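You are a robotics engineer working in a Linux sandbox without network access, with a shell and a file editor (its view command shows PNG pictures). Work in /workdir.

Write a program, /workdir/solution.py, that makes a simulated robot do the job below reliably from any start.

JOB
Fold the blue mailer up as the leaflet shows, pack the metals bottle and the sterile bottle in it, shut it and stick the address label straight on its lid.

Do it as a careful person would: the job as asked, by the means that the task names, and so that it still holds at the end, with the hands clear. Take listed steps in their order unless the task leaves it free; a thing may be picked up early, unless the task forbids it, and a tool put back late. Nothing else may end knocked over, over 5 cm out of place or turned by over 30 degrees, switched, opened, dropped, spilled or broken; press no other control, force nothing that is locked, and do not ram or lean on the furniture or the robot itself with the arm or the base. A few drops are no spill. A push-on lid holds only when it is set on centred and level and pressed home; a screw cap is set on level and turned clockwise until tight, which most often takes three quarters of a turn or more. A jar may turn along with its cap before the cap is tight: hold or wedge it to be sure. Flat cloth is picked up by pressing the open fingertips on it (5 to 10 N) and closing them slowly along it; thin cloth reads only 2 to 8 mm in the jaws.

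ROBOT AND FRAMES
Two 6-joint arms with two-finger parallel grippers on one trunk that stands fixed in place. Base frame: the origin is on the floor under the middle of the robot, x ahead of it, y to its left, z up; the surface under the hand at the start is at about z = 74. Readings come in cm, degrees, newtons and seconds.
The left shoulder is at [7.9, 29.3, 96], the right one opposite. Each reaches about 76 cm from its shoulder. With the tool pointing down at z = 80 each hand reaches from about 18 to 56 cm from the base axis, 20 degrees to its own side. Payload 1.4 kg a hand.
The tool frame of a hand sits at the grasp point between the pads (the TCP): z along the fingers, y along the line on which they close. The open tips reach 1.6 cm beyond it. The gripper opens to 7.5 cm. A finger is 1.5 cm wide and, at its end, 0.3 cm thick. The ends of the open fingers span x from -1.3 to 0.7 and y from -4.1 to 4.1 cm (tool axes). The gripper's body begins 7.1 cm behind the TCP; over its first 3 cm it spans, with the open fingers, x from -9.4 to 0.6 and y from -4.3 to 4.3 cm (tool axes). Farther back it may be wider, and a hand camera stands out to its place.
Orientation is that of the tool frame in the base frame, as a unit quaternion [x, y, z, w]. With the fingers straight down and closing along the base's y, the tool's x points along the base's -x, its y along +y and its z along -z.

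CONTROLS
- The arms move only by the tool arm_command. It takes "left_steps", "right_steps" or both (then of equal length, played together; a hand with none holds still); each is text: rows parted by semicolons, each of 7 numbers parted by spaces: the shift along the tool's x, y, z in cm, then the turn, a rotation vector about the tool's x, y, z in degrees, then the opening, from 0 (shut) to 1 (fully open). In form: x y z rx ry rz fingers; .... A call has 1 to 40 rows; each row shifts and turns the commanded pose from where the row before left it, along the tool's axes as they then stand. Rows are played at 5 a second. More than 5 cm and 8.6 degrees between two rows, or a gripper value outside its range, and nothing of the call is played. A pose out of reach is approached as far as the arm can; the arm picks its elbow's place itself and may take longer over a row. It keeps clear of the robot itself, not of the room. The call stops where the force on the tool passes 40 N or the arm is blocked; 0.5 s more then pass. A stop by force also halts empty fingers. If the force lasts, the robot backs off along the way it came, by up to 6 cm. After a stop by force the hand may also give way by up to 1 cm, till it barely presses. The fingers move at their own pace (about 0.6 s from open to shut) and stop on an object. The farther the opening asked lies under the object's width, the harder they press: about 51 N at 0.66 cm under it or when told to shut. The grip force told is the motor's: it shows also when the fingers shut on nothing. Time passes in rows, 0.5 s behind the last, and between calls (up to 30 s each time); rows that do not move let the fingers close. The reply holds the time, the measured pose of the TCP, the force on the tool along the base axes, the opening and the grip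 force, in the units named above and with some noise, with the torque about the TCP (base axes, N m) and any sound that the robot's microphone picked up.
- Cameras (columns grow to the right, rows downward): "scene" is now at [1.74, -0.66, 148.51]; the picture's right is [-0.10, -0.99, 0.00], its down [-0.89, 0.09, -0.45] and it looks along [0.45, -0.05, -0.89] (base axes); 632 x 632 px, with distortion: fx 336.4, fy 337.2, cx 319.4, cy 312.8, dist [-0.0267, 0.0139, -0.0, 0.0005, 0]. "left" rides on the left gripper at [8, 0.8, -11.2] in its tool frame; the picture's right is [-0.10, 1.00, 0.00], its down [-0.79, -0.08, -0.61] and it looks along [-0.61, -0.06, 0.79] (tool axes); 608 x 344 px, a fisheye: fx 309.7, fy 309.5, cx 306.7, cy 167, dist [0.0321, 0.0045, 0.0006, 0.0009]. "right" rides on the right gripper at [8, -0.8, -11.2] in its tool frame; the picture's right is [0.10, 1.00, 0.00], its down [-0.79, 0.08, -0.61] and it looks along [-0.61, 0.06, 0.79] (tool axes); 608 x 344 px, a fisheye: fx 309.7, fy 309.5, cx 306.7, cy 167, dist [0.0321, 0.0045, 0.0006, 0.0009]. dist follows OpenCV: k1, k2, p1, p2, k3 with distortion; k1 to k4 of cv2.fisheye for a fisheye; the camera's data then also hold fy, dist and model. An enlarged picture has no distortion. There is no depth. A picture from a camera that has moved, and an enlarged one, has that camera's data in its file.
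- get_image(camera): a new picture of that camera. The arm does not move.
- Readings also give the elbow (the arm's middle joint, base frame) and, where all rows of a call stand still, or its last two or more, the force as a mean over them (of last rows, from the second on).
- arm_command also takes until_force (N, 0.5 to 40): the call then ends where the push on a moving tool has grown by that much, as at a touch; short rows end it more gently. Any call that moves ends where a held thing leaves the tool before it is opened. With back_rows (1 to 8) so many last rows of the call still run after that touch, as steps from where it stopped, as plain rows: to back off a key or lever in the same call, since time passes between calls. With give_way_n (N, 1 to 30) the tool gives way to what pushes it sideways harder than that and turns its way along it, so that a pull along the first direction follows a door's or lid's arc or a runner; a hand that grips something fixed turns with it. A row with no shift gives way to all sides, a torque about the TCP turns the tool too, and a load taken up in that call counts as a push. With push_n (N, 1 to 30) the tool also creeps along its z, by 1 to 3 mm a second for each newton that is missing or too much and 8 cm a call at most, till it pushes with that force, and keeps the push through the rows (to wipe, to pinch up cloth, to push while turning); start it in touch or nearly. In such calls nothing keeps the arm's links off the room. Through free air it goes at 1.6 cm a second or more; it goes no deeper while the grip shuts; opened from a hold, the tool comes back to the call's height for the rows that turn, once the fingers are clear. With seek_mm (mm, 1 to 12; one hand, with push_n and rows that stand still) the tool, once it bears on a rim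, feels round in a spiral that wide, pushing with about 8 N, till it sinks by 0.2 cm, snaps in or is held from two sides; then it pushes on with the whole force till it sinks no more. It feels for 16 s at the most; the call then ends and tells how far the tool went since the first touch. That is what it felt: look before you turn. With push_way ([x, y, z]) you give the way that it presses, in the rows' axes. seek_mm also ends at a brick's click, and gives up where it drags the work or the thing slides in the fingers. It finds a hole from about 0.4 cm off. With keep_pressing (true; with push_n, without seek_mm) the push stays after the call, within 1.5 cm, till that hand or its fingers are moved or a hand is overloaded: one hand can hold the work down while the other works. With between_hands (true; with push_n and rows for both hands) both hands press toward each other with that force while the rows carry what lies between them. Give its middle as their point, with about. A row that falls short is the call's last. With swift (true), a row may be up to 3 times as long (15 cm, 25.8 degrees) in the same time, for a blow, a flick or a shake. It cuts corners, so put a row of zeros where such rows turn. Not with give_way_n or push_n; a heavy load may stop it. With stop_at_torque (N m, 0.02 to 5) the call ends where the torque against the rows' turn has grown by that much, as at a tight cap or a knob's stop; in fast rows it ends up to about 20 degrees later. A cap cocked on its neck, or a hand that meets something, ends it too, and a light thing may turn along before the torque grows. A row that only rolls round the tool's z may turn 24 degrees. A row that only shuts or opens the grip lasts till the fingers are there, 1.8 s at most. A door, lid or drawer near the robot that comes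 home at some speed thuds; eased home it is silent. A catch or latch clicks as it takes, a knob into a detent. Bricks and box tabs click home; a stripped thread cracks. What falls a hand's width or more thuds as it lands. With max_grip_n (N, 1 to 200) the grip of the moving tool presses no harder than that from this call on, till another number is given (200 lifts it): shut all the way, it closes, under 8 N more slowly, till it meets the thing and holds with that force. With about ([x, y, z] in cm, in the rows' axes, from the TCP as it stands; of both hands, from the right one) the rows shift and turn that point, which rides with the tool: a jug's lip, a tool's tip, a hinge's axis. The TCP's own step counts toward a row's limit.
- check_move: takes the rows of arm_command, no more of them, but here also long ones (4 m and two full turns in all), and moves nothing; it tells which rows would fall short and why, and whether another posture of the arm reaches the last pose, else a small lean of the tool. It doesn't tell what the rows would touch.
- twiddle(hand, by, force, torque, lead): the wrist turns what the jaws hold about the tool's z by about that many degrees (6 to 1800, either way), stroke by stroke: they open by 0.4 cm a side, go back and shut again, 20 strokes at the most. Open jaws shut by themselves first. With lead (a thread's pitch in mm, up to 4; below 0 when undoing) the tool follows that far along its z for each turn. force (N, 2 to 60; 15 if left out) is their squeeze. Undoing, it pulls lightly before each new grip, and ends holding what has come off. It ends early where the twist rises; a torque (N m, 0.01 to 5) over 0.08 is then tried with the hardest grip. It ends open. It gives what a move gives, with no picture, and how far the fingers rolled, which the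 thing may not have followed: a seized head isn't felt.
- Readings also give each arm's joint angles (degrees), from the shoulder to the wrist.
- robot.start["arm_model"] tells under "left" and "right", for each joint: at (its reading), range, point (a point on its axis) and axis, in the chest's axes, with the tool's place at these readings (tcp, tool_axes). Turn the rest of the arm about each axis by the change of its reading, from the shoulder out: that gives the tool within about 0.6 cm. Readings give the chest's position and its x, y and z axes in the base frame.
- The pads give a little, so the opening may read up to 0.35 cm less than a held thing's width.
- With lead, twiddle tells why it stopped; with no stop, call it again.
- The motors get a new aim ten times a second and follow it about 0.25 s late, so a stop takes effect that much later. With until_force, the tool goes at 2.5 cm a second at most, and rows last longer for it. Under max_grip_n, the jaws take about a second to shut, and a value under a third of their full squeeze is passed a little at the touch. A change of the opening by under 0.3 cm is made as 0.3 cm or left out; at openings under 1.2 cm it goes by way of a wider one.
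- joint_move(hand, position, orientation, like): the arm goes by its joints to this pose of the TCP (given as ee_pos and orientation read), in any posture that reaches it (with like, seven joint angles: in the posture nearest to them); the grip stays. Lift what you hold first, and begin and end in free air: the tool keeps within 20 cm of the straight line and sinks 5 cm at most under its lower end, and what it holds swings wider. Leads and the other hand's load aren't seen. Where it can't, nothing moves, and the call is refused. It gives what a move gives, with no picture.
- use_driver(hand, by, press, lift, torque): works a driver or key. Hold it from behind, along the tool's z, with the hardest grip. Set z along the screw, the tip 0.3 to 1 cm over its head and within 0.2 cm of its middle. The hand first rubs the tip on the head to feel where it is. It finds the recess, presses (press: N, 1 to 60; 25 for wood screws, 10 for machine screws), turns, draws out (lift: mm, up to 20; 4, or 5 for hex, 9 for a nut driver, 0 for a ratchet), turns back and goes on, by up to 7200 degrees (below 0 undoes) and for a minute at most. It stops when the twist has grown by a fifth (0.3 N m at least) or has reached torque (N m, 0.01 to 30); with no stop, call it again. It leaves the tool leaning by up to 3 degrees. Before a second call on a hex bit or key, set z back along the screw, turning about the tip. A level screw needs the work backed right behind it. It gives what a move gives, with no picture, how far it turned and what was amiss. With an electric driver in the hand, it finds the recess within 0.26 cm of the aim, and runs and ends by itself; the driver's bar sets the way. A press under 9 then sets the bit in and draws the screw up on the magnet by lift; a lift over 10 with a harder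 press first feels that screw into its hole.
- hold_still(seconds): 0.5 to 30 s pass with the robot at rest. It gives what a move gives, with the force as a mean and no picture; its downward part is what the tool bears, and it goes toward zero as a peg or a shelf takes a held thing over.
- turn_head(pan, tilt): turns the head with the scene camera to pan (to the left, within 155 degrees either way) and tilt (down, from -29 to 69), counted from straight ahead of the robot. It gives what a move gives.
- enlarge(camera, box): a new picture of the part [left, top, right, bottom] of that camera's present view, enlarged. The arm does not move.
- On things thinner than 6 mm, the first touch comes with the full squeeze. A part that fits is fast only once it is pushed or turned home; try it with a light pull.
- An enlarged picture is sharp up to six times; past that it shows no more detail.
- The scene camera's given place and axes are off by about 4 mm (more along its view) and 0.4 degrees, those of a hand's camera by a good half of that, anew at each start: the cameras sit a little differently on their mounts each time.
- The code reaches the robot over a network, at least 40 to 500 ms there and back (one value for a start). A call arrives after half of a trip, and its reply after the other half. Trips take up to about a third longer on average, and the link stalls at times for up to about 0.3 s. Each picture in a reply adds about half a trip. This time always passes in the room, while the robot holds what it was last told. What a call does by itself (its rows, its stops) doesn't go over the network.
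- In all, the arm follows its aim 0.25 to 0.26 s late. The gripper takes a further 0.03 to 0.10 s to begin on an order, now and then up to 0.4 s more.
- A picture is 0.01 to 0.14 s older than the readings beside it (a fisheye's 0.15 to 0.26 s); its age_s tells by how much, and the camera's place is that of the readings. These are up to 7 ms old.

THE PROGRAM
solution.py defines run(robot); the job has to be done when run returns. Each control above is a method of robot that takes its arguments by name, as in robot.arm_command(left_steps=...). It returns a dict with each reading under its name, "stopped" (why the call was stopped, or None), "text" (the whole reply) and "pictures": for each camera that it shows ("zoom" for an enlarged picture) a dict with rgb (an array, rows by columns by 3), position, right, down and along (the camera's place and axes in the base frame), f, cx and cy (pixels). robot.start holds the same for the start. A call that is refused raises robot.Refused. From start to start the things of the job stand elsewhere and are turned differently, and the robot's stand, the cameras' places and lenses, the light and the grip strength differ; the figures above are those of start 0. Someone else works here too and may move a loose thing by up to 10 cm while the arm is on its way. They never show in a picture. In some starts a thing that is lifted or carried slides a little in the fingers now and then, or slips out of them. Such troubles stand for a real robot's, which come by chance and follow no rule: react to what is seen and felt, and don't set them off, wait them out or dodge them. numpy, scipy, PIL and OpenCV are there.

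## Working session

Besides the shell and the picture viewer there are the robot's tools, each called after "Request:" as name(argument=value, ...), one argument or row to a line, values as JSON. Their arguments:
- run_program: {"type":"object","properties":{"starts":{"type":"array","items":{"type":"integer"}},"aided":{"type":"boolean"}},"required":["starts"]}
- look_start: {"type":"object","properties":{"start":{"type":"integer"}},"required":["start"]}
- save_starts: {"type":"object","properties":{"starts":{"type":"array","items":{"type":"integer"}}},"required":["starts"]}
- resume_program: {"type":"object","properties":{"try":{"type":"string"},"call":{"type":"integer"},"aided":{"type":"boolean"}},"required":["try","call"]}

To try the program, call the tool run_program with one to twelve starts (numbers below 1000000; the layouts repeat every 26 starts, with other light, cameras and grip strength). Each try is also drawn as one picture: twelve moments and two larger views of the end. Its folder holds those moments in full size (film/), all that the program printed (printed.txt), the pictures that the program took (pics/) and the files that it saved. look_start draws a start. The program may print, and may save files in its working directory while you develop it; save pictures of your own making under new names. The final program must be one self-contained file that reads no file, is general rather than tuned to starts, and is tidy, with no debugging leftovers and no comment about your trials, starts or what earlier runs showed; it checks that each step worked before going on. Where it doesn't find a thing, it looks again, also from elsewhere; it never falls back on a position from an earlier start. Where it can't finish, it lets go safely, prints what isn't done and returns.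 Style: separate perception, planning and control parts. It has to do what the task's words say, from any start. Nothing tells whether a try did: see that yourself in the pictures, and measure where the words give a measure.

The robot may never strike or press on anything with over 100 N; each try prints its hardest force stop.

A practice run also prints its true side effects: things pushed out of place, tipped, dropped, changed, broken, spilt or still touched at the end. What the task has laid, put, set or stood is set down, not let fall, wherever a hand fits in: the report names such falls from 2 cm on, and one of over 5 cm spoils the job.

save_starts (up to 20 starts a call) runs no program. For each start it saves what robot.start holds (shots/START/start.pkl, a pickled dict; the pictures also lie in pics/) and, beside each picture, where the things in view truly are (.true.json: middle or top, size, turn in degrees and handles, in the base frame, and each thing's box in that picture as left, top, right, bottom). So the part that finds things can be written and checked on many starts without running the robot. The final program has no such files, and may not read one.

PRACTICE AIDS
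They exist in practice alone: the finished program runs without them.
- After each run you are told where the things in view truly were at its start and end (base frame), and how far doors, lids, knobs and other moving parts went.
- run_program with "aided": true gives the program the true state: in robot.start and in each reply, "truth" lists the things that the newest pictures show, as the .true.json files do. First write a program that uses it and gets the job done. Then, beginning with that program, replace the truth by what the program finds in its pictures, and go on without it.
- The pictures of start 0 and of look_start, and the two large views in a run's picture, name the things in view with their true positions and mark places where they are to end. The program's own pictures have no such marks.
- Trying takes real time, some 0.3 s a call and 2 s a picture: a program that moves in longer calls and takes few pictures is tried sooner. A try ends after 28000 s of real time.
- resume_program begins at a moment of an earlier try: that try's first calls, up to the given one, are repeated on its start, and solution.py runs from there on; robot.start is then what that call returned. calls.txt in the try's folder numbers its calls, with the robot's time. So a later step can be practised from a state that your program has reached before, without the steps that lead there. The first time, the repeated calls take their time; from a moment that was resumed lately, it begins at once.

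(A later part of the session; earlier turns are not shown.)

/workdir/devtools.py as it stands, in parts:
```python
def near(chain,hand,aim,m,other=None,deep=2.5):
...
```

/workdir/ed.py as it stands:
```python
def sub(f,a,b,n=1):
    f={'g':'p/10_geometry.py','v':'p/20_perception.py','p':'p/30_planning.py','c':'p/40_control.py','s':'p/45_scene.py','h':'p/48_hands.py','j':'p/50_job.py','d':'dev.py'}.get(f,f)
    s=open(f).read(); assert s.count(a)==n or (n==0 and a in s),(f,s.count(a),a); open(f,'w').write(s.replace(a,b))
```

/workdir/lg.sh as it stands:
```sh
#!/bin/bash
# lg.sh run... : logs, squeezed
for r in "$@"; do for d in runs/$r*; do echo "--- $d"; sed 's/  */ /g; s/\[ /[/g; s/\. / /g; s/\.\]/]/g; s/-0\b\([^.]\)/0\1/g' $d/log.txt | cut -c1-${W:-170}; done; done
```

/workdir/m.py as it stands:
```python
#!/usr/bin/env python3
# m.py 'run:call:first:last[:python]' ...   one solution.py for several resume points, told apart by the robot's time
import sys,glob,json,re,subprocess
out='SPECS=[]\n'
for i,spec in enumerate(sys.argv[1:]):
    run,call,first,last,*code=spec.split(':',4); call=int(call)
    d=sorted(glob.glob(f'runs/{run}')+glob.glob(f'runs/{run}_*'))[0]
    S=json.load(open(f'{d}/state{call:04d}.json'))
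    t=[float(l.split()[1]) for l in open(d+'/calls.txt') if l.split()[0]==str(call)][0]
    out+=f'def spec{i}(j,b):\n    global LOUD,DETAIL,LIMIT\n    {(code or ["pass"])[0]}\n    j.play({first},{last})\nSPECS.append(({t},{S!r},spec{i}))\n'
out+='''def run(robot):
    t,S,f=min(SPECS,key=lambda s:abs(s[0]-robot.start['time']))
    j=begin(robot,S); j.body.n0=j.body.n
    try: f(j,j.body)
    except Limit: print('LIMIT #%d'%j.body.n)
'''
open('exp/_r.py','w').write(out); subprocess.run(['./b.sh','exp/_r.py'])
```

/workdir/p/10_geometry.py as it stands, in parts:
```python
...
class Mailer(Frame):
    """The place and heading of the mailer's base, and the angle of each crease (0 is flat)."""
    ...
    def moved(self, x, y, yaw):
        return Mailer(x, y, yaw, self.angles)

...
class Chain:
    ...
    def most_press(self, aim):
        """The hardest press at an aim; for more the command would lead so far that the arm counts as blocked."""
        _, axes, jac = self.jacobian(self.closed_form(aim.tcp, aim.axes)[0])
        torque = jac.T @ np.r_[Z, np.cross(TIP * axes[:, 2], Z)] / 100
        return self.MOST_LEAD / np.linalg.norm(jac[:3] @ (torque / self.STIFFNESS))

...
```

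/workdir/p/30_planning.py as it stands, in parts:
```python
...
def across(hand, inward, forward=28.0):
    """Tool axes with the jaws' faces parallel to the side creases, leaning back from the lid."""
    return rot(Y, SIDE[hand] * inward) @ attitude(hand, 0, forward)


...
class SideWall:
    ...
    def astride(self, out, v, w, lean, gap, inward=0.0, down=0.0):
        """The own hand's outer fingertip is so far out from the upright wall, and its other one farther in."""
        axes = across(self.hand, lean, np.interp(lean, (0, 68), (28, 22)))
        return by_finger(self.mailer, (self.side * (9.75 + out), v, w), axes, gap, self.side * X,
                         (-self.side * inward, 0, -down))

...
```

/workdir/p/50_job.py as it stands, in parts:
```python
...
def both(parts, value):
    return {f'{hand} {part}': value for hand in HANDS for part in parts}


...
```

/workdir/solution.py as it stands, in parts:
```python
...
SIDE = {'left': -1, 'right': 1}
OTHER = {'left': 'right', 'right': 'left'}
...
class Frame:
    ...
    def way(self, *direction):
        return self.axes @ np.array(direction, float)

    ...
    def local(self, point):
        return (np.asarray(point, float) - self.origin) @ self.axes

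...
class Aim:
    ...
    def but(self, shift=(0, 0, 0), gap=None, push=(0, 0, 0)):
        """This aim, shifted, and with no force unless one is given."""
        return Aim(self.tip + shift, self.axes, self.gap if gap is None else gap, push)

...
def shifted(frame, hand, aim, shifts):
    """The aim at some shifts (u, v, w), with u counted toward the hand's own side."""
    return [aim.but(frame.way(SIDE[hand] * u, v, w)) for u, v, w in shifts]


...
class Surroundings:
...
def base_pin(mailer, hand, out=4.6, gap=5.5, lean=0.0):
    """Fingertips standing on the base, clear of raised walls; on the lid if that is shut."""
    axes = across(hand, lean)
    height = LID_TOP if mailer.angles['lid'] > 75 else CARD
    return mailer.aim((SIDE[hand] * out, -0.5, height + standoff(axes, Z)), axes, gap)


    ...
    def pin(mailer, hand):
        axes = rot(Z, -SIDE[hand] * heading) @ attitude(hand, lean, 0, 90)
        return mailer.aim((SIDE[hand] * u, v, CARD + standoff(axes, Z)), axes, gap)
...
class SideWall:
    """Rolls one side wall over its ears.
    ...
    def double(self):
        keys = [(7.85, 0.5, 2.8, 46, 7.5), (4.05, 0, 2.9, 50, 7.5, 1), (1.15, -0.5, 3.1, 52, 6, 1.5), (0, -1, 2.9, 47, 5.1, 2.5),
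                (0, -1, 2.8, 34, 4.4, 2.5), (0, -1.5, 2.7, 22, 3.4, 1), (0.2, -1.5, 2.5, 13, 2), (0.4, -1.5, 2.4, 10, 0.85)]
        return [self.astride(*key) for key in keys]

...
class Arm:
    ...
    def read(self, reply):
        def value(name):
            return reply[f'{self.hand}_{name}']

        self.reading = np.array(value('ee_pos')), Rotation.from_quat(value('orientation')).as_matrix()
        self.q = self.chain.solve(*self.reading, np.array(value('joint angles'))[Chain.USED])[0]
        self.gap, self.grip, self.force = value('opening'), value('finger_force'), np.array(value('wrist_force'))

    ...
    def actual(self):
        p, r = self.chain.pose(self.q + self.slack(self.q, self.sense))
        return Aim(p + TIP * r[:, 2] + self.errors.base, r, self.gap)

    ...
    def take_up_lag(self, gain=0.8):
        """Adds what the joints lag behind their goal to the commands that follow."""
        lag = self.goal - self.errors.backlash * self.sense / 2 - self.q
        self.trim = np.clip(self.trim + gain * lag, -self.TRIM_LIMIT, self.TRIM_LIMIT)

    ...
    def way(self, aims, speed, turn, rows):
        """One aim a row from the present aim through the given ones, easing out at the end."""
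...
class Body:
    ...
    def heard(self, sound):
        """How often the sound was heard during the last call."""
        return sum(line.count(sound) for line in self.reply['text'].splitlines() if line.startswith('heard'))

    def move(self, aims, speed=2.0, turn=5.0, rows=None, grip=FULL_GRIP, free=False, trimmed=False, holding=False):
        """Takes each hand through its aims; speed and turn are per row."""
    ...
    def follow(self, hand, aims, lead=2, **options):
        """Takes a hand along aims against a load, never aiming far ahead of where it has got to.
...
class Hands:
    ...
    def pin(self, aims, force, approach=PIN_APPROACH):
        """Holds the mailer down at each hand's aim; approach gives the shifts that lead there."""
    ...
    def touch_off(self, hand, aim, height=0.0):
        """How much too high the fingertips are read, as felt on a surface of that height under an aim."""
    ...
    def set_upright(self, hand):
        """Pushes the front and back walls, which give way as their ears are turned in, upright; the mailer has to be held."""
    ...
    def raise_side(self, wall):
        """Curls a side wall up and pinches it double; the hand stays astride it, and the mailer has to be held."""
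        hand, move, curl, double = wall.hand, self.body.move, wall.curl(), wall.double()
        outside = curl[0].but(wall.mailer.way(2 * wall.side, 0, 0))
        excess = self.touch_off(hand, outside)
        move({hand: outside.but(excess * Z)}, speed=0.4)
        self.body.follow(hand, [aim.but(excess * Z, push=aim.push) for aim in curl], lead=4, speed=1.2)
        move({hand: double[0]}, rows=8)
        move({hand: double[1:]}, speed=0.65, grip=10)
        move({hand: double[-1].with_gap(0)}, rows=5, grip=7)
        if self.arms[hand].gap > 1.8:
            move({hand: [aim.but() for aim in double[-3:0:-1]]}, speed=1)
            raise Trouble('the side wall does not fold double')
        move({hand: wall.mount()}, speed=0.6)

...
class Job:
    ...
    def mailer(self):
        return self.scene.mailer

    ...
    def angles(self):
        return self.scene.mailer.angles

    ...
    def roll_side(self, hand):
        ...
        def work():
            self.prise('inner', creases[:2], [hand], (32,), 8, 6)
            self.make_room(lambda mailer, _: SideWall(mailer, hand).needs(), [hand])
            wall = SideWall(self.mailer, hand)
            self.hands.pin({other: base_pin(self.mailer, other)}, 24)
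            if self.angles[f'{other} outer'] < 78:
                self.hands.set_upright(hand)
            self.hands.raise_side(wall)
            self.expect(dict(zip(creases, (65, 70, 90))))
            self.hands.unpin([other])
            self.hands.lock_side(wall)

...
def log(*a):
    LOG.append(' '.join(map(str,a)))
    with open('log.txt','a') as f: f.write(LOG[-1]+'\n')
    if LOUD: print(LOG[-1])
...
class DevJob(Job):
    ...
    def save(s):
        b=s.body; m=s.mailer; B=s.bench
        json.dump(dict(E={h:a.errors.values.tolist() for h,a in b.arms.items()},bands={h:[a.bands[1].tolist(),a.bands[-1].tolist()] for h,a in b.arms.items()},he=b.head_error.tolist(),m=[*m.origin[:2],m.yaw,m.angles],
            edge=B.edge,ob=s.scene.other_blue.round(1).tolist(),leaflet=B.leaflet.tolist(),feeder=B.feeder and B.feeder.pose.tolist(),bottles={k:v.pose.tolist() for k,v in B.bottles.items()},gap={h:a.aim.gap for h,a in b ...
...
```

```bash
cd /workdir && ls runs | tail -30; W=200 ./lg.sh 095 | head -70
```

```text
071_start20
072_start20
073_start20
074_start20
075_start20
076_start20
077_start20
078_start20
079_start20
080_start20
081_start25
082_start25
083_start0
083_start5
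084_start5
085_start0
086_start20
086_start4
086_start7
086_start9
087_start20
088_start4
089_start9
090_start20
091_start9
092_start20
093_start4
094_start7
095_start4
096_start9
--- runs/095_start4
== 5 rolling the side walls
 434 L[-15.5 8.6 10.2]0.0 F[1 -6 1] R[3.8 0 1.2]5.5 F[0 0 23] | [0.1 0 ] 0 back=77 front=92 LBE=74 LFE=80? LI=16? RBE=76 RFE=82
 435 L[-6.6 8.5 3.1]0.0 F[0 5 -3] R[3.8 0 1.2]5.5 F[0 0 23] | [0.1 0 ] 0 back=77 front=92 LBE=74 LFE=80? LI=16? RBE=76 RFE=82
 436 L[-6.3 5.6 4.1]0.0 F[-2 10 -2] R[3.7 -0.3 1.2]5.5 F[1 -1 24] | [0.1 -0.5] 2 back=92 front=92 LBE=74 LFE=80 LI=16? RBE=76 RFE=82
 437 L[-15.6 8.2 10.3]0.0 F[0 0 -3] R[3.7 -0.3 1.2]5.5 F[0 -1 23] | [0.1 -0.5] 2 back=88 front=92 LBE=74 LFE=80? LI=16? RBE=76 RFE=82
 LACK left 0.0 [31 6 85] 3.6 0.1
 438 L[-5.3 -8.6 11.9]0.0 F[-4 -1 0] R[3.7 -0.3 1.2]5.5 F[0 0 23] | [0.1 -0.5] 2 back=88 front=91 LBE=74? LFE=80 LI=16? RBE=76 RFE=82
 439 L[-5.2 -8.5 11.9]0.0 F[-2 -1 -1] R[3.7 -0.3 1.2]5.5 F[1 1 23] | [0.1 -0.5] 2 back=88 front=91 LBE=74? LFE=80 LI=16? RBE=76 RFE=82
 RESET 439 left [1.2 15.3 7.1 -21.7 1.1 0.7]
 441 L[-5.3 -8.1 5.8]0.0 F[0 -1 2] R[3.7 -0.3 1.2]5.5 F[0 0 23] | [0.1 -0.5] 2 back=88 front=91 LBE=74 LFE=80 LI=16? RBE=76 RFE=82
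 442 L[-6.1 -14.1 11.7]0.0 F[0 0 -4] R[3.7 -0.3 1.2]5.5 F[0 0 24] | [0.1 -0.5] 2 back=88 front=91 LBE=74 LFE=80 LI=16? RBE=76 RFE=82
 443 L[-23.6 -5.4 6.6]0.0 F[0 0 2] R[3.7 -0.3 1.2]5.5 F[0 0 24] | [0.1 -0.5] 2 back=88 front=91 LBE=74? LFE=80? LI=16 RBE=76 RFE=82
 RESET 443 left [4.4 7 -4 -17.4 -2.9 9.8]
 445 L[-21.7 0.6 1.8]0.0 F[0 -2 3] R[3.7 -0.3 1.2]5.5 F[0 0 24] | [0.1 -0.5] 2 back=88 front=91 LBE=74? LFE=80? LI=16 RBE=76 RFE=82
 446 L[-21.9 0.6 0.2]0.0 F[-1 -2 8] R[3.7 -0.3 1.2]5.5 F[0 1 23] | [0.1 -0.5] 2 back=88 front=91 LBE=74? LFE=80? LI=16 RBE=76 RFE=82
 447 L[-21.7 0.4 1.3]0.0 F[0 2 -3] R[3.7 -0.3 1.2]5.5 F[1 0 24] | [0.1 -0.5] 2 back=88 front=91 LBE=74? LFE=80? LI=16 RBE=76 RFE=82
 448 L[-22 0.5 0.6]0.0 F[1 -1 2] R[3.7 -0.3 1.2]5.5 F[0 0 23] | [0.1 -0.5] 2 back=88 front=91 LBE=74? LFE=80? LI=16 RBE=76 RFE=82
 449 L[-19.1 0.5 2.5]0.0 F[-1 3 -4] R[3.7 -0.3 1.2]5.5 F[1 0 23] | [0.1 -0.5] 2 back=88 front=91 LBE=74 LFE=80 LI=22 LO=6 LT=4 RBE=76 RFE=82
 450 L[-17.3 0.5 5.3]0.0 F[-2 2 -3] R[3.7 -0.3 1.2]5.5 F[-1 1 23] | [0.1 -0.5] 2 back=87 front=89 LBE=74 LFE=81 LI=31 LO=20 LT=8 RBE=76 RFE=82
 451 L[-14.7 0.4 7.4]0.0 F[-1 1 -3] R[3.7 -0.3 1.2]5.5 F[-1 1 23] | [0.1 -0.5] 2 back=82 front=87 LBE=77 LFE=83 LI=35 LO=38 LT=11 RBE=76 RFE=82
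 452 L[-12.6 0.2 8 ]0.0 F[-1 0 -2] R[3.7 -0.3 1.2]5.5 F[0 1 24] | [0.1 -0.5] 2 back=79 front=86 LBE=81 LFE=85 LI=33 LO=57 LT=9 RBE=76 RFE=82
 453 L[-15.1 0.7 5.6]7.5 F[1 -2 2] R[3.7 -0.3 1.2]5.5 F[0 0 23] | [0.1 -0.5] 2 back=79 front=86 LBE=82 LFE=86 LI=28 LO=60 LT=7 RBE=76 RFE=82
 454 L[-7.3 0.3 4.7]1.1 F[1 -1 6] R[3.7 -0.3 1.2]5.5 F[0 -1 25] | [0.1 -0.5] 2 back=67 front=67 LBE=151 LFE=155 LI=68 LO=119 LT=14 RBE=76 RFE=82
 455 L[-10.4 -1.4 2.5]0.0 F[0 0 2] R[3.7 -0.3 1.2]5.5 F[-1 0 23] | [0.1 -0.5] 2 back=64 front=79 LBE=89 LFE=89 LI=33 LO=89 LT=5 RBE=76 RFE=82
 456 L[-8.7 1.3 3.8]3.6 F[2 0 8] R[3.7 -0.3 1.2]5.5 F[0 0 22] | [0.1 -0.5] 2 back=64 front=72 LBE=128 LFE=139 LI=36 LO=109 LT=7 RBE=76 RFE=82
 458 L[-8.7 1.3 3.8]3.6 F[2 0 10] R[-8.6 -3.2 10.3]4.9 F[1 -1 -1] | [0.1 -0.5] 2 back=64 front=72 LBE=129 LFE=140 LI=36 LO=109 LT=7 RBE=76 RFE=82?
 459 L[-8.8 1.3 3.8]3.6 F[1 1 10] R[-8.1 -2.3 5.3]3.6 F[7 -7 12] | [0.1 -0.5] 2 back=64 front=72 LBE=127 LFE=138 LI=70 LO=108 LT=19 RBE=76? RFE=82
 460 L[-9.3 1.2 3.9]3.5 F[0 3 -6] R[-8.9 -1.5 5.4]3.6 F[5 -3 8] | [-0.7 0.2] 0 back=64 front=72 LBE=127 LFE=138 LI=70 LO=108 LT=19 RBE=76 RFE=82
 461 L[-9.3 1.4 4.3]3.6 F[-1 1 -3] R[-8.6 -1.5 5.2]2.0 F[8 -6 14] | [-0.9 0 ] -2 back=64 front=72 LBE=127 LFE=138 LI=71 LO=108 LT=18 RBE=76 RFE=82
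 462 L[-9.4 1.4 4.4]3.6 F[-2 2 -2] R[-8.5 -1.4 5.2]1.3 F[6 -4 15] | [-1 0.1] -3 back=65 front=72 LBE=128 LFE=138 LI=75 LO=108 LT=16 RBE=76 RFE=82
 463 L[-9.5 2.3 4 ]3.7 F[-6 0 15] R[-8.5 -1.4 5.1]1.3 F[7 -4 14] | [-1 0.1] -3 back=65 front=72 LBE=128 LFE=139 LI=72 LO=108 LT=19 RBE=76 RFE=82
 464 L[-9.4 2.2 4.1]3.8 F[-4 -1 22] R[-8.5 -1.4 5.1]1.3 F[6 -3 14] | [-1 0.1] -3 back=66 front=72 LBE=130 LFE=139 LI=69 LO=108 LT=21 RBE=76 RFE=82
 465 L[-9.4 2.3 4 ]3.8 F[-4 1 26] R[-8.5 -1.4 5.1]1.3 F[7 -4 14] | [-1 0.1] -3 back=66 front=72 LBE=131 LFE=139 LI=66 LO=109 LT=23 RBE=76 RFE=82
 466 L[-9.9 2.5 2.5]3.2 F[0 -9 39] R[-8.2 -1.3 5 ]0.7 F[5 -2 14] | [-1 0] -4 back=69 front=70 LBE=148 LFE=154 LI=72 LO=116 LT=16 RBE=76 RFE=82
 467 L[-10.1 2.7 2.2]3.5 F[-3 -9 8] R[-9.4 -1.3 5 ]3.6 F[4 -1 13] | [-1.2 0 ] -4 back=70 front=69 LBE=158 LFE=159 LI=63 LO=118 LT=22 RBE=76? RFE=82
 468 L[-10.1 2.8 2.2]3.5 F[-5 -7 7] R[-8.4 -6.2 10.1]3.6 F[-4 3 0] | [2.3 -2 ] 6 back=65 front=79 LBE=90 LFE=92 LI=43 LO=72 LT=9 RBE=76? RFE=82
 STOP 469 stopped in row 6 (left hand): the force on the tool passed its limit at 59 N (the readings are from after the 
 469 L[-10.3 2.7 1.8]3.5 F[5 -3 2] R[-8.3 -6.2 10.1]3.6 F[0 0 0] | [2.6 -1.9] 6 back=65 front=79 LBE=90 LFE=92 LI=43 LO=71 LT=9 RBE=76? RFE=82
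 !lock_side#457-469: stopped in row 6 (left hand): the force on the tool passed its limit at 59 N (th
 STOP 471 stopped in row 5 (left hand): the force on the tool passed its limit at 46 N (the readings are from after the 
 STOP 474 stopped in row 4 (left hand): the force on the tool passed its limit at 47 N (the readings are from after the 
GAVE UP stopped in row 4 (left hand): the force on the tool passed its limit at 47 N (the readings are from after the stop); the commanded pose is now the measured one
```

```bash
cd /workdir && ls runs/070*; cat runs/070*/printed.txt | sed 's/  */ /g' | cut -c1-190 | head -50
```

```text
calls.txt
film
film.png
look005.pkl
look066.pkl
pics
printed.txt
solution.py
state005.json
state066.json
#5 (39.5 0.2 -95)d[-0.2 0. ]-0 ov0.96 front=0(84) back=0(87) LFE=84 LBE=0(84) LI=12 LW=-12 RW=14
excess 0.02749488435136982
open L[-15.1 0.6 5.7]7.5 F[ 0. -3. 2.] R[ 4.3 -0.4 1.4]5.5 F[-1. -1. 23.] #33 [39.7, 0.1, 74.1] -95.0 0 LI=20 LO=64 LT=6
up L[-7.9 -0.7 5.3]5.1 F[-5. 3. -0.] R[ 4.3 -0.4 1.4]5.5 F[-2. -2. 22.] #35 [39.7, 0.1, 74.1] -95.0 0 LI=35 LO=90 LT=31
double L[-9.1 -0.8 3. ]1.3 F[ 2. -2. 4.] R[ 4.4 -0.4 1.4]5.5 F[-2. -2. 21.] #39 [39.8, 0.1, 74.1] -95.0 0 LI=62 LO=89 LT=100
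held L[-9. 1.5 3.4]3.7 F[-2. -0. 10.] R[ 4.4 -0.4 1.4]5.5 F[-1. -0. 22.] #41 [39.8, 0.0, 74.1] -95.0 0 LI=34 LO=88 LT=92
led L[-9. 1.5 3.4]3.7 F[-1. 1. 8.] R[-8.4 -2.5 3.3]3.6 F[ 5. -2. 2.] #47 [39.8, 0.0, 74.3] -95.0 1 LI=47 LO=88 LT=93
eased L[-9.5 1.4 4.1]3.6 F[ 1. 2. -3.] R[-8.6 -2.4 3.3]3.6 F[ 5. -1. 2.] #49 [39.3, 0.3, 74.1] -98.0 0 LI=47 LO=88 LT=90
home L[-9.5 1.4 4.1]3.6 F[ 1. 1. -3.] R[-9.6 -2.5 2.6]0.8 F[ 3. -2. 2.] #53 [39.5, 0.4, 74.1] -97.0 0 LI=104 LO=90 LT=76
SOUND 55 heard: click, click
pressed 12 L[-9.2 1.7 3.6]3.7 F[-3. -0. 13.] R[-9.6 -2.5 2.6]0.8 F[ 4. -1. 1.] #55 [39.5, 0.4, 74.1] -97.0 0 LI=93 LO=90 LT=88
end#66 (39.6 -0.1 -94)d[-0.2 -0. ]-1 ov0.96 LFE=90(81) LBE=90?(81) LO=90 LT=90(18) LI=90(84) LW=-12 RW=14
```

```bash
cd /workdir && cat > /tmp/e.py <<'EOF'
exec(open('ed.py').read())
sub('p','''        keys = [(7.85, 0.5, 2.8, 46, 7.5), (4.05, 0, 2.9, 50, 7.5, 1), (1.15, -0.5, 3.1, 52, 6, 1.5), (0, -1, 2.9, 47, 5.1, 2.5),
                (0, -1, 2.8, 34, 4.4, 2.5), (0, -1.5, 2.7, 22, 3.4, 1), (0.2, -1.5, 2.5, 13, 2), (0.4, -1.5, 2.4, 10, 0.85)]
''','''        keys = [(7.85, 0.5, 2.8, 46, 7.5), (5.25, 0, 2.75, 50, 7.5, 0.6), (2.15, -0.5, 2.75, 56, 6.2, 1, 0.3),
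                (0.75, -1, 2.8, 55, 5.1, 1, 0.8), (0.7, -1, 2.75, 40, 4.4, 1, 1.2), (0.5, -1.5, 2.6, 25, 3.35, 1, 2),
                (0.3, -1.5, 2.3, 13, 2, 1, 3), (0.3, -1.5, 2.0, 8, 1.2, 1, 3)]
''')
sub('h','''        move({hand: double[1:]}, speed=0.65, grip=10)
''','''        for aim in double[1:]:
            move({hand: aim}, speed=0.65, grip=10, trimmed=True)
            self.arms[hand].take_up_lag()
''')
sub('j','''            if self.angles[f'{other} outer'] < 78:
                self.hands.set_upright(hand)
''','')
EOF
python3 /tmp/e.py
cat > exp/x1.py <<'EOF'
def x1(j,b,hand='left'):
    other=OTHER[hand]; H=j.hands; move=b.move
    wall=SideWall(j.mailer,hand); H.pin({other:base_pin(j.mailer,other)},24)
    curl,double=wall.curl(),wall.double(); arm=b.arms[hand]
    outside = curl[0].but(wall.mailer.way(2 * wall.side, 0, 0))
    excess = H.touch_off(hand, outside)
    move({hand: outside.but(excess * Z)}, speed=0.4)
    b.follow(hand, [aim.but(excess * Z, push=aim.push) for aim in curl], lead=4, speed=1.2)
    def x2():
        move({hand: double[0]}, rows=8)
        for aim in double[1:]:
            log('aim',j.mailer.local(aim.tip).round(1))
            move({hand: aim}, speed=0.65, grip=10, trimmed=True); arm.take_up_lag()
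        for g in (7,12,20,30):
            move({hand: double[-1].but(gap=0)}, rows=5, grip=g)
        for f in (8,16,24):
            move({hand: arm.actual.but(gap=0,push=-f*Z)}, rows=5, grip=12)
    x2()
EOF
cat b.sh; ./m.py "086_start4:423:9:0:DETAIL=('x2',); j.on=('left','front','back'); x1(j,b)"; cat exp/x1.py >> solution.py
```

```text
#!/bin/bash
cat p/[0-9]*.py dev.py "$@" > solution.py; python3 -m py_compile solution.py; date
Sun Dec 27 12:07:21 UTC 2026
```

Request:
resume_program(
  try="086_start4",
  call=423,
  aided=true,
)

```text
start 4: the program ran to its end; ended at 950 s after 35 calls; force stops 0; side effects: kit mailer is still touched; kit mailer left side is still touched; kit mailer left inner is still touched; picture: runs/097_start4/film.png
truly, at the start (base frame, cm): blue mailer middle [49.1, -1.5, 74.1], turned -63.0 degrees; metals bottle middle [40.4, 31.6, 75.7], turned -50.0 degrees; blue mailer inside top [49.5, -1.3, 74.2], turned -63.0 degrees; sterile bottle middle [60.6, 31.9, 75.7], turned -68.0 degrees; address label middle [36.5, -35.7, 81.5], turned -75.0 degrees; blue mailer left front ear middle [37.0, 5.4, 74.1], turned to -0.0 degrees (shut 90.0, open 0.0); blue mailer left inner wall middle [41.1, 14.1, 74.1], turned to 0.0 degrees (shut 90.0, open 0.0); blue mailer left wall top middle [42.3, 11.7, 74.1], turned to -0.0 degrees (shut 90.0, open 0.0); blue mailer left outer wall middle [43.6, 9.3, 74.1], turned to 0.0 degrees (shut 90.0, open 0.0); blue mailer left back ear middle [50.6, 12.4, 74.1], turned to 0.0 degrees (shut 90.0, open 0.0); blue mailer front wall middle [42.2, -5.0, 74.1], turned to 0.0 degrees (shut 90.0, open 0.0); blue mailer right front ear middle [47.6, -15.3, 74.1], turned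 to -0.0 degrees (shut 90.0, open 0.0); blue mailer back wall middle [56.1, 2.1, 74.1], turned to 0.0 degrees (shut 90.0, open 0.0); blue mailer left lid wing middle [58.2, 15.1, 74.1], turned to 0.0 degrees (shut 90.0, open 0.0); label feeder middle [40.6, -34.6, 77.7], turned -75.0 degrees; blue mailer right outer wall middle [54.6, -12.2, 74.1], turned to -0.0 degrees (shut 90.0, open 0.0)
truly, at the end (base frame, cm): blue mailer middle [39.3, 1.1, 74.1], turned -89.0 degrees; metals bottle middle [34.0, 52.5, 75.7], turned -60.0 degrees; blue mailer inside top [39.7, 1.1, 74.2], turned -89.0 degrees; sterile bottle middle [45.3, 51.9, 75.7], turned -89.0 degrees; address label middle [36.5, -35.7, 81.5], turned -75.0 degrees; blue mailer left front ear middle [35.9, 10.4, 76.6], turned to 89.8 degrees (shut 90.0, open 0.0); blue mailer left inner wall middle [39.1, 10.1, 76.9], turned to 124.5 degrees (shut 90.0, open 0.0); blue mailer left outer wall middle [39.1, 10.6, 76.6], turned to 90.3 degrees (shut 90.0, open 0.0); blue mailer left wall top middle [39.1, 10.4, 79.2], turned to 52.4 degrees (shut 90.0, open 0.0); blue mailer right front ear middle [36.3, -8.6, 76.6], turned to 82.4 degrees (shut 90.0, open 0.0); blue mailer left back ear middle [42.5, 10.5, 76.8], turned to 89.8 degrees (shut 90.0, open 0.0); blue mailer front wall middle [33.8, 1.0, 76.6], turned to 86.5 degrees (shut 90.0, open 0.0); blue mailer right back ear middle [42.9, -8.7, 76.8], turned to 76.0 degrees (shut 90.0, open 0.0); blue mailer right outer wall middle [39.5, -11.0, 74.1], turned to 0.3 degrees (shut 90.0, open 0.0); blue mailer back wall middle [45.0, 1.2, 76.6], turned to 81.3 degrees (shut 90.0, open 0.0); blue mailer right wall top middle [39.6, -13.7, 74.1], turned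 to 0.4 degrees (shut 90.0, open 0.0)
truly, parts that move: blue mailer left front ear turns from 90 (shut) to 0 (open) degrees: -0 at the start, -0 to 90.2 on the way, 89.8 at the end; blue mailer left inner wall turns from 90 (shut) to 0 (open) degrees: 0 at the start, 0 to 124.6 on the way, 124.5 at the end; blue mailer left wall top turns from 90 (shut) to 0 (open) degrees: -0 at the start, -0 to 52.8 on the way, 52.4 at the end; blue mailer left outer wall turns from 90 (shut) to 0 (open) degrees: 0 at the start, 0 to 90.6 on the way, 90.3 at the end; blue mailer left back ear turns from 90 (shut) to 0 (open) degrees: 0 at the start, 0 to 92.7 on the way, 89.8 at the end; blue mailer front wall turns from 90 (shut) to 0 (open) degrees: 0 at the start, 0 to 91.5 on the way, 86.5 at the end; blue mailer right front ear turns from 90 (shut) to 0 (open) degrees: -0 at the start, -0 to 82.4 on the way, 82.4 at the end; blue mailer back wall turns from 90 (shut) to 0 (open) degrees: 0 at the start, 0 to 81.3 on the way, 81.3 at the end
THROUGH #458
```

```bash
cd /workdir && W=200 ./lg.sh 097 | sed 's/R\[[^]]*\][0-9.]* F\[[^]]*\]//; s/RBE.*//'
```

```text
--- runs/097_start4
 443 L[-15.1 0.6 5.5]7.5 F[0 -3 2]  | [0.1 0 ] 0 back=77 front=86 LBE=80 LFE=86 LI=28 LW=15 LO=60 LT=7 
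aim [-12.6 0 5.6]
 444 L[-12.5 0 5.9]7.5 F[-1 -1 2]  | [0.1 0 ] 0 back=77 front=86 LBE=85 LFE=88 LI=28 LW=15 LO=75 LT=7 
aim [-10.2 -0.5 5.3]
 445 L[-10.1 -0.5 5.3]6.2 F[-1 1 3]  | [0.1 0 ] 0 back=77 front=87 LBE=90 LFE=90 LI=27 LW=15 LO=90 LT=6 
aim [-9 -1 4.9]
 446 L[-9.3 -0.5 5 ]5.0 F[-3 2 2]  | [0.1 0 ] 0 back=77 front=86 LBE=91 LFE=90 LI=40 LW=15 LO=91 LT=14 
aim [-8.8 -1 4.2]
 447 L[-8.4 -1.1 4.4]4.5 F[-1 0 -1]  | [0.1 0 ] 0 back=77 front=86 LBE=93 LFE=90 LI=50 LW=15 LO=90 LT=38 
aim [-8.7 -1.5 3.3]
 448 L[-8.5 -1.5 3.2]3.5 F[-1 0 -1]  | [0.1 0 ] 0 back=77 front=86 LBE=92 LFE=89 LI=74 LW=15? LO=89 LT=53 
aim [-9.1 -1.5 2.5]
 STOP 449 stopped in row 6 (left hand): the held thing left the tool; the commanded pose is now the measured one
 449 L[-8.8 -1.6 2.8]1.9 F[-1 -1 3]  | [0.1 0 ] 0 back=77 front=86 LBE=89 LFE=89 LI=109 LW=15? LO=89 LT=44 
 450 L[-8.9 -1.6 2.8]1.9 F[-2 -3 5]  | [0.1 0 ] 0 back=78 front=86 LBE=89 LFE=89 LI=111 LW=15? LO=89 LT=43 
aim [-9.5 -1.5 2.1]
 451 L[-9.1 -1.7 2.6]1.3 F[-3 -4 10]  | [0.1 0 ] 0 back=79 front=86 LBE=89 LFE=90 LI=117 LW=15? LO=90 LT=48 
 452 L[-9.2 -1.7 2.4]1.3 F[2 0 0]  | [0.1 0 ] 0 back=79 front=86 LBE=89 LFE=90 LI=116 LW=15? LO=90 LT=50 
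 453 L[-9.4 -1.7 2.3]0.9 F[-3 -5 6]  | [0.1 0 ] 0 back=80 front=86 LBE=90 LFE=90 LI=120 LW=15? LO=90 LT=52 
 454 L[-9.4 -1.7 2.3]0.8 F[0 -5 7]  | [0.1 0 ] 0 back=81 front=86 LBE=90 LFE=90 LI=124 LW=15? LO=90 LT=52 
 455 L[-9.4 -1.7 2.3]0.8 F[-1 -5 6]  | [0.1 0 ] 0 back=81 front=86 LBE=90 LFE=90 LI=124 LW=15? LO=90 LT=52 
 456 L[-9 -1.4 2.7]0.8 F[4 5 7]  | [0.1 0 ] 0 back=81 front=86 LBE=90 LFE=90 LI=124 LW=15? LO=90 LT=52 
 457 L[-8.8 -1.3 2.9]0.8 F[3 2 17]  | [0.1 0 ] 0 back=81 front=86 LBE=90 LFE=90 LI=125 LW=15? LO=90 LT=52 
 458 L[-8.7 -0.8 3.2]0.8 F[1 1 19]  | [0.1 0 ] 0 back=81 front=86 LBE=90 LFE=90 LI=124 LW=15? LO=90 LT=52 
```

```bash
cd /workdir && head -c 900 t30.py; echo; cat off.py
```

```text
exec(open('off.py').read())
class R: start=ST
def off(hand,aim):
    a=Arm(ST,hand); a.goal=a.chain.closed_form(aim.tcp,aim.axes)[0]; a.q=a.goal.copy(); a.errors=Errors()
    a.commands([aim.but(Z),aim]); p,r=a.chain.pose(a.command); p0,r0=a.chain.pose(a.goal)
    return '%.1f cm %.0f deg'%(np.linalg.norm(p-p0),np.linalg.norm(rotvec_of(r.T@r0))),(a.command-a.goal).round(0)
m=Mailer(44.3,13.6,-94)
for f in (16,17,19): print('blk',f,*off('right',FRONT_OVER.pin(m,'right').but(push=-f*Z)))
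for x,y in((39,2),(44,2),(40,10)):
  m=Mailer(x,y,-90)
  for h in HANDS:
    for n,F in dict(up=BACK_UP,front=FRONT_OVER,over=BACK_OVER,ear=BACK_EAR).items(): print(x,y,h,n,*off(h,F.pin(m,h).but(push=-F.force*Z)))
    P=Prising(m,h,'back'); print('   prise',*off(h,P.aim(45,-.3,0,24,4,0)),*off(h,Prising(m,h,'front').aim(35,-.3,0,26,4,0)))
print(CH['left'].limits)

import glob,pickle,time
exec(''.join(open(f).read() for f in sorted(glob.glob('p/[0-9]*.py'))))
np.set_printoptions(precision=1,suppress=True,linewidth=170)
ST=pickle.load(open('shots/20/start.pkl','rb')); CH={h:Chain(ST,h) for h in HANDS}
import json
def mtrue(s):
    T={}
    for f in glob.glob(f'shots/{s}/pics/*.true.json'):
        for t in json.load(open(f))['things']: T[t['name'][12:]]=t
    loc={'back wall':(0,7.82),'front wall':(0,-7.74),'lid':(0,15.5),'tuck flap':(0,22.86)}
    for n,g in(('left',-1),('right',1)):
        for k,(u,v) in {'back ear':(11.63,7.65),'front ear':(11.63,-7.64),'inner wall':(17.51,0),'outer wall':(12.08,0),'wall top':(14.83,0),'lid wing':(10.6,15.68)}.items(): loc[n+' '+k]=(g*u,v)
    ks=[k for k in loc if k in T and T[k]['name'].startswith('blue')]
    A=np.array([loc[k] for k in ks]); B=np.array([T[k]['centre'][:2] for k in ks]); a=(A-A.mean(0))@[1,1j]; b=(B-B.mean(0))@[1,1j]
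    yaw=np.degrees(np.angle((b*a.conj()).sum())); M=rot(Z,yaw); return Mailer(*(B.mean(0)-M[:2,:2]@A.mean(0)),yaw)
def pic(f):
    d=json.load(open(f[:-4]+'.json')); d['rgb']=cv2.imread(f)[:,:,::-1].copy(); return d
def draw(v,m,pose=None,w=None):
    im=(255*(v.rgb[:,:,::-1]/255.)**.7).astype(np.uint8).copy(); r=Rim(v,m,pose)
    for p,s,c in zip(r.pixels,r.on_silhouette,r.cut): cv2.circle(im,tuple((p*16).astype(int).tolist()),16,(0,255,0) if s else (0,0,255) if c else (0,200,200),-1,cv2.LINE_AA,4)
    return im if w is None else cv2.resize(im,(w,im.shape[0]*w//im.shape[1]),interpolation=cv2.INTER_AREA)
def sheet(ims,cols,f='v/s.png'):
    h=max(i.shape[0] for i in ims); ims=[np.pad(i,((0,h-i.shape[0]),(0,0),(0,0))) for i in ims]; ims+=[0*ims[0]]*(-len(ims)%cols)
    cv2.imwrite(f,np.vstack([np.hstack(ims[i:i+cols]) for i in range(0,len(ims),cols)]))
```

```bash
cd /workdir && cat > t31.py <<'EOF'
exec(open('off.py').read()); exec(open('devtools.py').read())
A={'front':88,'back':88,'tuck':0}|both(['front ear','back ear'],88)|{'left outer':90,'left top':55,'left inner':122,'right outer':90,'right top':90,'right inner':90}
for x,y in((39,1),(42,4),(37,-3)):
  m=Mailer(x,y,-90,A); W=SideWall(m,'left')
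  for lean0 in (8,16):
    own=W.astride(0.3,-1.7,2.1,lean0,0.85)
    for lean,fw,v in((62,30,2.5),(62,36,2.8),(55,33,2.8),(66,30,2.8),(45,33,2.8)):
      ax=across('right',lean,fw); a=m.aim((-10.0,v,5.3),ax,0)
      print(x,y,lean0,lean,fw,v,near(CH['right'],'right',a,m),'|',near(CH['right'],'right',a,m.moved(0,90,0),(CH['left'],own),0),'most',round(CH['right'].most_press(a)))
EOF
python3 t31.py
```

```text
39 1 8 62 30 2.5 -0.4 body/lid j34 | 0.9 body/other j34 most 12
39 1 8 62 36 2.8 0.4 body/lid j30 | 0.7 body/other j30 most 11
39 1 8 55 33 2.8 -0.1 body/lid j33 | 0.3 body/other j33 most 11
39 1 8 66 30 2.8 -0.7 body/lid j29 | 1.0 body/other j29 most 12
39 1 8 45 33 2.8 -0.1 body/tuck j33 | -0.2 body/other j33 most 11
39 1 16 62 30 2.5 -0.4 body/lid j34 | 1.1 finger/other j34 most 12
39 1 16 62 36 2.8 0.4 body/lid j30 | 1.2 finger/other j30 most 11
39 1 16 55 33 2.8 -0.1 body/lid j33 | 1.1 body/other j33 most 11
39 1 16 66 30 2.8 -0.7 body/lid j29 | 1.4 finger/other j29 most 12
39 1 16 45 33 2.8 -0.1 body/tuck j33 | 0.5 body/other j33 most 11
42 4 8 62 30 2.5 -0.4 body/lid j42 | 0.9 body/other j42 most 11
42 4 8 62 36 2.8 0.4 body/lid j37 | 0.7 body/other j37 most 10
42 4 8 55 33 2.8 -0.1 body/lid j45 | 0.3 body/other j45 most 10
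42 4 8 66 30 2.8 -0.7 body/lid j36 | 1.0 body/other j36 most 11
42 4 8 45 33 2.8 -0.1 body/tuck j45 | -0.2 body/other j45 most 11
42 4 16 62 30 2.5 -0.4 body/lid j42 | 1.1 finger/other j42 most 11
42 4 16 62 36 2.8 0.4 body/lid j37 | 1.2 finger/other j37 most 10
42 4 16 55 33 2.8 -0.1 body/lid j45 | 1.1 body/other j45 most 10
42 4 16 66 30 2.8 -0.7 body/lid j36 | 1.4 finger/other j36 most 11
42 4 16 45 33 2.8 -0.1 body/tuck j45 | 0.5 body/other j45 most 11
37 -3 8 62 30 2.5 -0.4 body/lid j26 | 0.9 body/other j26 most 13
37 -3 8 62 36 2.8 0.4 body/lid j23 | 0.7 body/other j23 most 12
37 -3 8 55 33 2.8 -0.1 body/lid j25 | 0.3 body/other j25 most 12
37 -3 8 66 30 2.8 -0.7 body/lid j22 | 1.0 body/other j22 most 13
37 -3 8 45 33 2.8 -0.1 body/tuck j25 | -0.2 body/other j25 most 12
37 -3 16 62 30 2.5 -0.4 body/lid j26 | 1.1 finger/other j26 most 13
37 -3 16 62 36 2.8 0.4 body/lid j23 | 1.2 finger/other j23 most 12
37 -3 16 55 33 2.8 -0.1 body/lid j25 | 1.1 body/other j25 most 12
37 -3 16 66 30 2.8 -0.7 body/lid j22 | 1.4 finger/other j22 most 13
37 -3 16 45 33 2.8 -0.1 body/tuck j25 | 0.5 body/other j25 most 12
```

```bash
cd /workdir && cat > exp/x1.py <<'EOF'
def x1(j,b,hand='left'):
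    other=OTHER[hand]; H=j.hands; move=b.move; m=j.mailer; s=SIDE[hand]
    wall=SideWall(j.mailer,hand); H.pin({other:base_pin(j.mailer,other)},24)
    curl,double=wall.curl(),wall.double(); arm=b.arms[hand]
    outside = curl[0].but(wall.mailer.way(2 * wall.side, 0, 0))
    excess = H.touch_off(hand, outside)
    move({hand: outside.but(excess * Z)}, speed=0.4)
    b.follow(hand, [aim.but(excess * Z, push=aim.push) for aim in curl], lead=4, speed=1.2)
    move({hand: double[0]}, rows=8)
    for aim in double[1:-1]+[wall.astride(0.3,-1.7,2.0,14,1.2,1,3)]:
        move({hand: aim}, speed=0.65, grip=10, trimmed=True); arm.take_up_lag()
    def x2():
        move({hand: arm.actual.but(gap=0,push=-4*Z)}, rows=5, grip=15)
        j.save()
        o=b.arms[other]; here=o.actual.but(gap=o.aim.gap)
        ax=across(other,62,36); top=m.aim((s*10.0,2.8,5.3),ax,0)
        move({other:[here,here.but(5*Z,gap=0)]})
        move({other:shifted(m,hand,top,[(-7,-0.5,3),(-2,0,1.6),(0,0,1.3)])},free=True)
        move({other:[top,top.but(push=-3*Z)]},speed=.4)
        move({hand: arm.aim}, rows=3, grip=5)
        for f in (8,12,16,20):
            move({other: o.actual.but(gap=0,push=-f*Z)}, rows=4,grip=5)
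            if b.heard('click')>1: break
        move({other:[o.actual.but(gap=0),top.but(2*Z)]})
        move({hand:arm.actual.but(gap=3)},rows=4)
    x2()
EOF
./m.py "086_start4:423:9:0:DETAIL=('x2',); j.on=('left','front','back'); x1(j,b)"; cat exp/x1.py >> solution.py
```

```text
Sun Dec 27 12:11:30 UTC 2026
```

Request:
resume_program(
  try="086_start4",
  call=423,
  aided=true,
)

```text
start 4: the program crashed; ended at 954 s after 35 calls; force stops 0; side effects: kit mailer left side is still touched; kit mailer left inner is still touched; kit mailer lid is still touched; kit mailer left roll is still touched; picture: runs/098_start4/film.png
truly, at the start (base frame, cm): blue mailer middle [49.1, -1.5, 74.1], turned -63.0 degrees; metals bottle middle [40.4, 31.6, 75.7], turned -50.0 degrees; blue mailer inside top [49.5, -1.3, 74.2], turned -63.0 degrees; sterile bottle middle [60.6, 31.9, 75.7], turned -68.0 degrees; address label middle [36.5, -35.7, 81.5], turned -75.0 degrees; blue mailer left front ear middle [37.0, 5.4, 74.1], turned to -0.0 degrees (shut 90.0, open 0.0); blue mailer left inner wall middle [41.1, 14.1, 74.1], turned to 0.0 degrees (shut 90.0, open 0.0); blue mailer left wall top middle [42.3, 11.7, 74.1], turned to -0.0 degrees (shut 90.0, open 0.0); blue mailer left outer wall middle [43.6, 9.3, 74.1], turned to 0.0 degrees (shut 90.0, open 0.0); blue mailer left back ear middle [50.6, 12.4, 74.1], turned to 0.0 degrees (shut 90.0, open 0.0); blue mailer front wall middle [42.2, -5.0, 74.1], turned to 0.0 degrees (shut 90.0, open 0.0); blue mailer right front ear middle [47.6, -15.3, 74.1], turned to -0.0 degrees (shut 90.0, open 0.0); blue mailer back wall middle [56.1, 2.1, 74.1], turned to 0.0 degrees (shut 90.0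, open 0.0); blue mailer left lid wing middle [58.2, 15.1, 74.1], turned to 0.0 degrees (shut 90.0, open 0.0); label feeder middle [40.6, -34.6, 77.7], turned -75.0 degrees; blue mailer right outer wall middle [54.6, -12.2, 74.1], turned to -0.0 degrees (shut 90.0, open 0.0)
truly, at the end (base frame, cm): blue mailer middle [39.3, 0.8, 76.3], turned -87.0 degrees; metals bottle middle [34.0, 52.5, 75.7], turned -60.0 degrees; blue mailer inside top [39.7, 0.8, 76.4], turned -87.0 degrees; sterile bottle middle [45.3, 51.9, 75.7], turned -89.0 degrees; address label middle [36.5, -35.7, 81.5], turned -75.0 degrees; blue mailer left front ear middle [35.7, 10.3, 76.5], turned to 89.8 degrees (shut 90.0, open 0.0); blue mailer left wall top middle [38.9, 11.1, 79.1], turned to 56.5 degrees (shut 90.0, open 0.0); blue mailer left inner wall middle [38.9, 10.3, 76.9], turned to 123.1 degrees (shut 90.0, open 0.0); blue mailer left outer wall middle [38.9, 10.7, 76.5], turned to 90.4 degrees (shut 90.0, open 0.0); blue mailer left back ear middle [42.3, 10.6, 76.7], turned to 89.8 degrees (shut 90.0, open 0.0); blue mailer left lid wing middle [45.4, 13.7, 83.9], turned to 15.2 degrees (shut 90.0, open 0.0); blue mailer back wall middle [45.0, 1.6, 78.7], turned to 81.9 degrees (shut 90.0, open 0.0); blue mailer front wall middle [33.9, 1.1, 78.7], turned to 86.5 degrees (shut 90.0, open 0.0); blue mailer lid middle [46.3, 3.4, 86.1], turned to -3.5 degrees (shut 90.0, open 0.0); blue mailer tuck flap middle [47.7, 5.2, 93.1], turned to -0.9 degrees (shut 90.0, open 0.0); blue mailer right back ear middle [43.2, -8.1, 81.2], turned to 76.0 degrees (shut 90.0, open 0.0)
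truly, parts that move: blue mailer left front ear turns from 90 (shut) to 0 (open) degrees: -0 at the start, -0 to 90.6 on the way, 89.8 at the end; blue mailer left inner wall turns from 90 (shut) to 0 (open) degrees: 0 at the start, 0 to 124.5 on the way, 123.1 at the end; blue mailer left wall top turns from 90 (shut) to 0 (open) degrees: -0 at the start, -0 to 56.5 on the way, 56.5 at the end; blue mailer left outer wall turns from 90 (shut) to 0 (open) degrees: 0 at the start, 0 to 90.6 on the way, 90.4 at the end; blue mailer left back ear turns from 90 (shut) to 0 (open) degrees: 0 at the start, 0 to 93.8 on the way, 89.8 at the end; blue mailer front wall turns from 90 (shut) to 0 (open) degrees: 0 at the start, 0 to 91.5 on the way, 86.5 at the end; blue mailer right front ear turns from 90 (shut) to 0 (open) degrees: -0 at the start, -0 to 82.4 on the way, 82.4 at the end; blue mailer back wall turns from 90 (shut) to 0 (open) degrees: 0 at the start, 0 to 81.9 on the way, 81.9 at the end
Traceback (most recent call last):
  File "solution.py", line 2656, in run
    try: f(j,j.body)
         ~^^^^^^^^^^
  File "solution.py", line 2650, in spec0
    DETAIL=('x2',); j.on=('left','front','back'); x1(j,b)
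                                                  ~~^^^^^
  File "solution.py", line 2683, in x1
    x2()
    ~~^^
  File "solution.py", line 2679, in x2
    move({other: o.actual.but(gap=0,push=-f*Z)}, rows=4,grip=5)
    ~~~~^^^^^^^^^^^^^^^^^^^^^^^^^^^^^^^^^^^^^^^^^^^^^^^^^^^^^^^
  File "solution.py", line 1765, in move
    self._play(poses, grip, holding)
    ~~~~~~~~~~^^^^^^^^^^^^^^^^^^^^^^
  File "solution.py", line 1835, in _play
    raise Stopped(stopped)
<run_path>.Stopped: stopped in row 4 (right hand): the arm was blocked; the commanded pose is now the measured one
```

```bash
cd /workdir && W=220 ./lg.sh 098 | sed 's/RBE.*//; s/LW=15?* //'
```

```text
--- runs/098_start4
 451 L[-9 -1.3 2.7]1.3 F[1 1 1] R[3.8 -0.1 1.2]5.5 F[0 -1 24] | [0.1 0 ] 0 back=79 front=86 LBE=89 LFE=90 LI=118 LO=90 LT=48 
 452 L[-9.2 -1.5 2.7]0.6 F[0 0 1] R[4.1 0.1 6.1]0.0 F[1 -1 -2] | [0.5 -0.4] -1 back=80 front=86 LBE=90 LFE=90 LI=123 LO=90 LT=55 
 453 L[-9.2 -1.6 2.6]0.6 F[0 1 0] R[-9.7 2.8 6.3]0.0 F[4 -3 1] | [0.4 -0.1] 1 back=82 front=86 LBE=90 LFE=90 LI=124 LO=90 LT=55 
 454 L[-9.2 -1.6 2.6]0.6 F[2 0 0] R[-10.2 2.9 6 ]0.0 F[-1 0 6] | [0.4 0 ] 1 back=82 front=86 LBE=90 LFE=90 LI=124 LO=90 LT=55 
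 455 L[-9.3 -1.6 2.6]0.6 F[0 1 8] R[-10.1 2.9 5.9]0.0 F[-1 0 6] | [0.4 0 ] 1 back=82 front=86 LBE=90 LFE=90 LI=124 LO=90 LT=55 
 456 L[-9.3 -1.6 2.6]0.6 F[1 0 6] R[-10.4 3 6.5]0.0 F[-3 2 6] | [0.4 0 ] 2 back=82 front=86 LBE=90 LFE=90 LI=124 LO=90 LT=55 
 STOP 457 stopped in row 4 (right hand): the arm was blocked; the commanded pose is now the measured one
 457 L[-9.2 -1.5 2.6]0.6 F[-1 -1 4] R[-10.6 3.4 7.4]0.0 F[1 -1 1] | [0.4 0 ] 2 back=82 front=86 LBE=90 LFE=90 LI=123 LO=90 LT=56 
 458 L[-9.3 -1.6 2.6]0.5 F[0 -1 6] R[-10.7 3.4 7.5]0.0 F[0 0 0] | [0.4 0 ] 2 back=82 front=86 LBE=90 LFE=90 LI=123 LO=90 LT=56 
```

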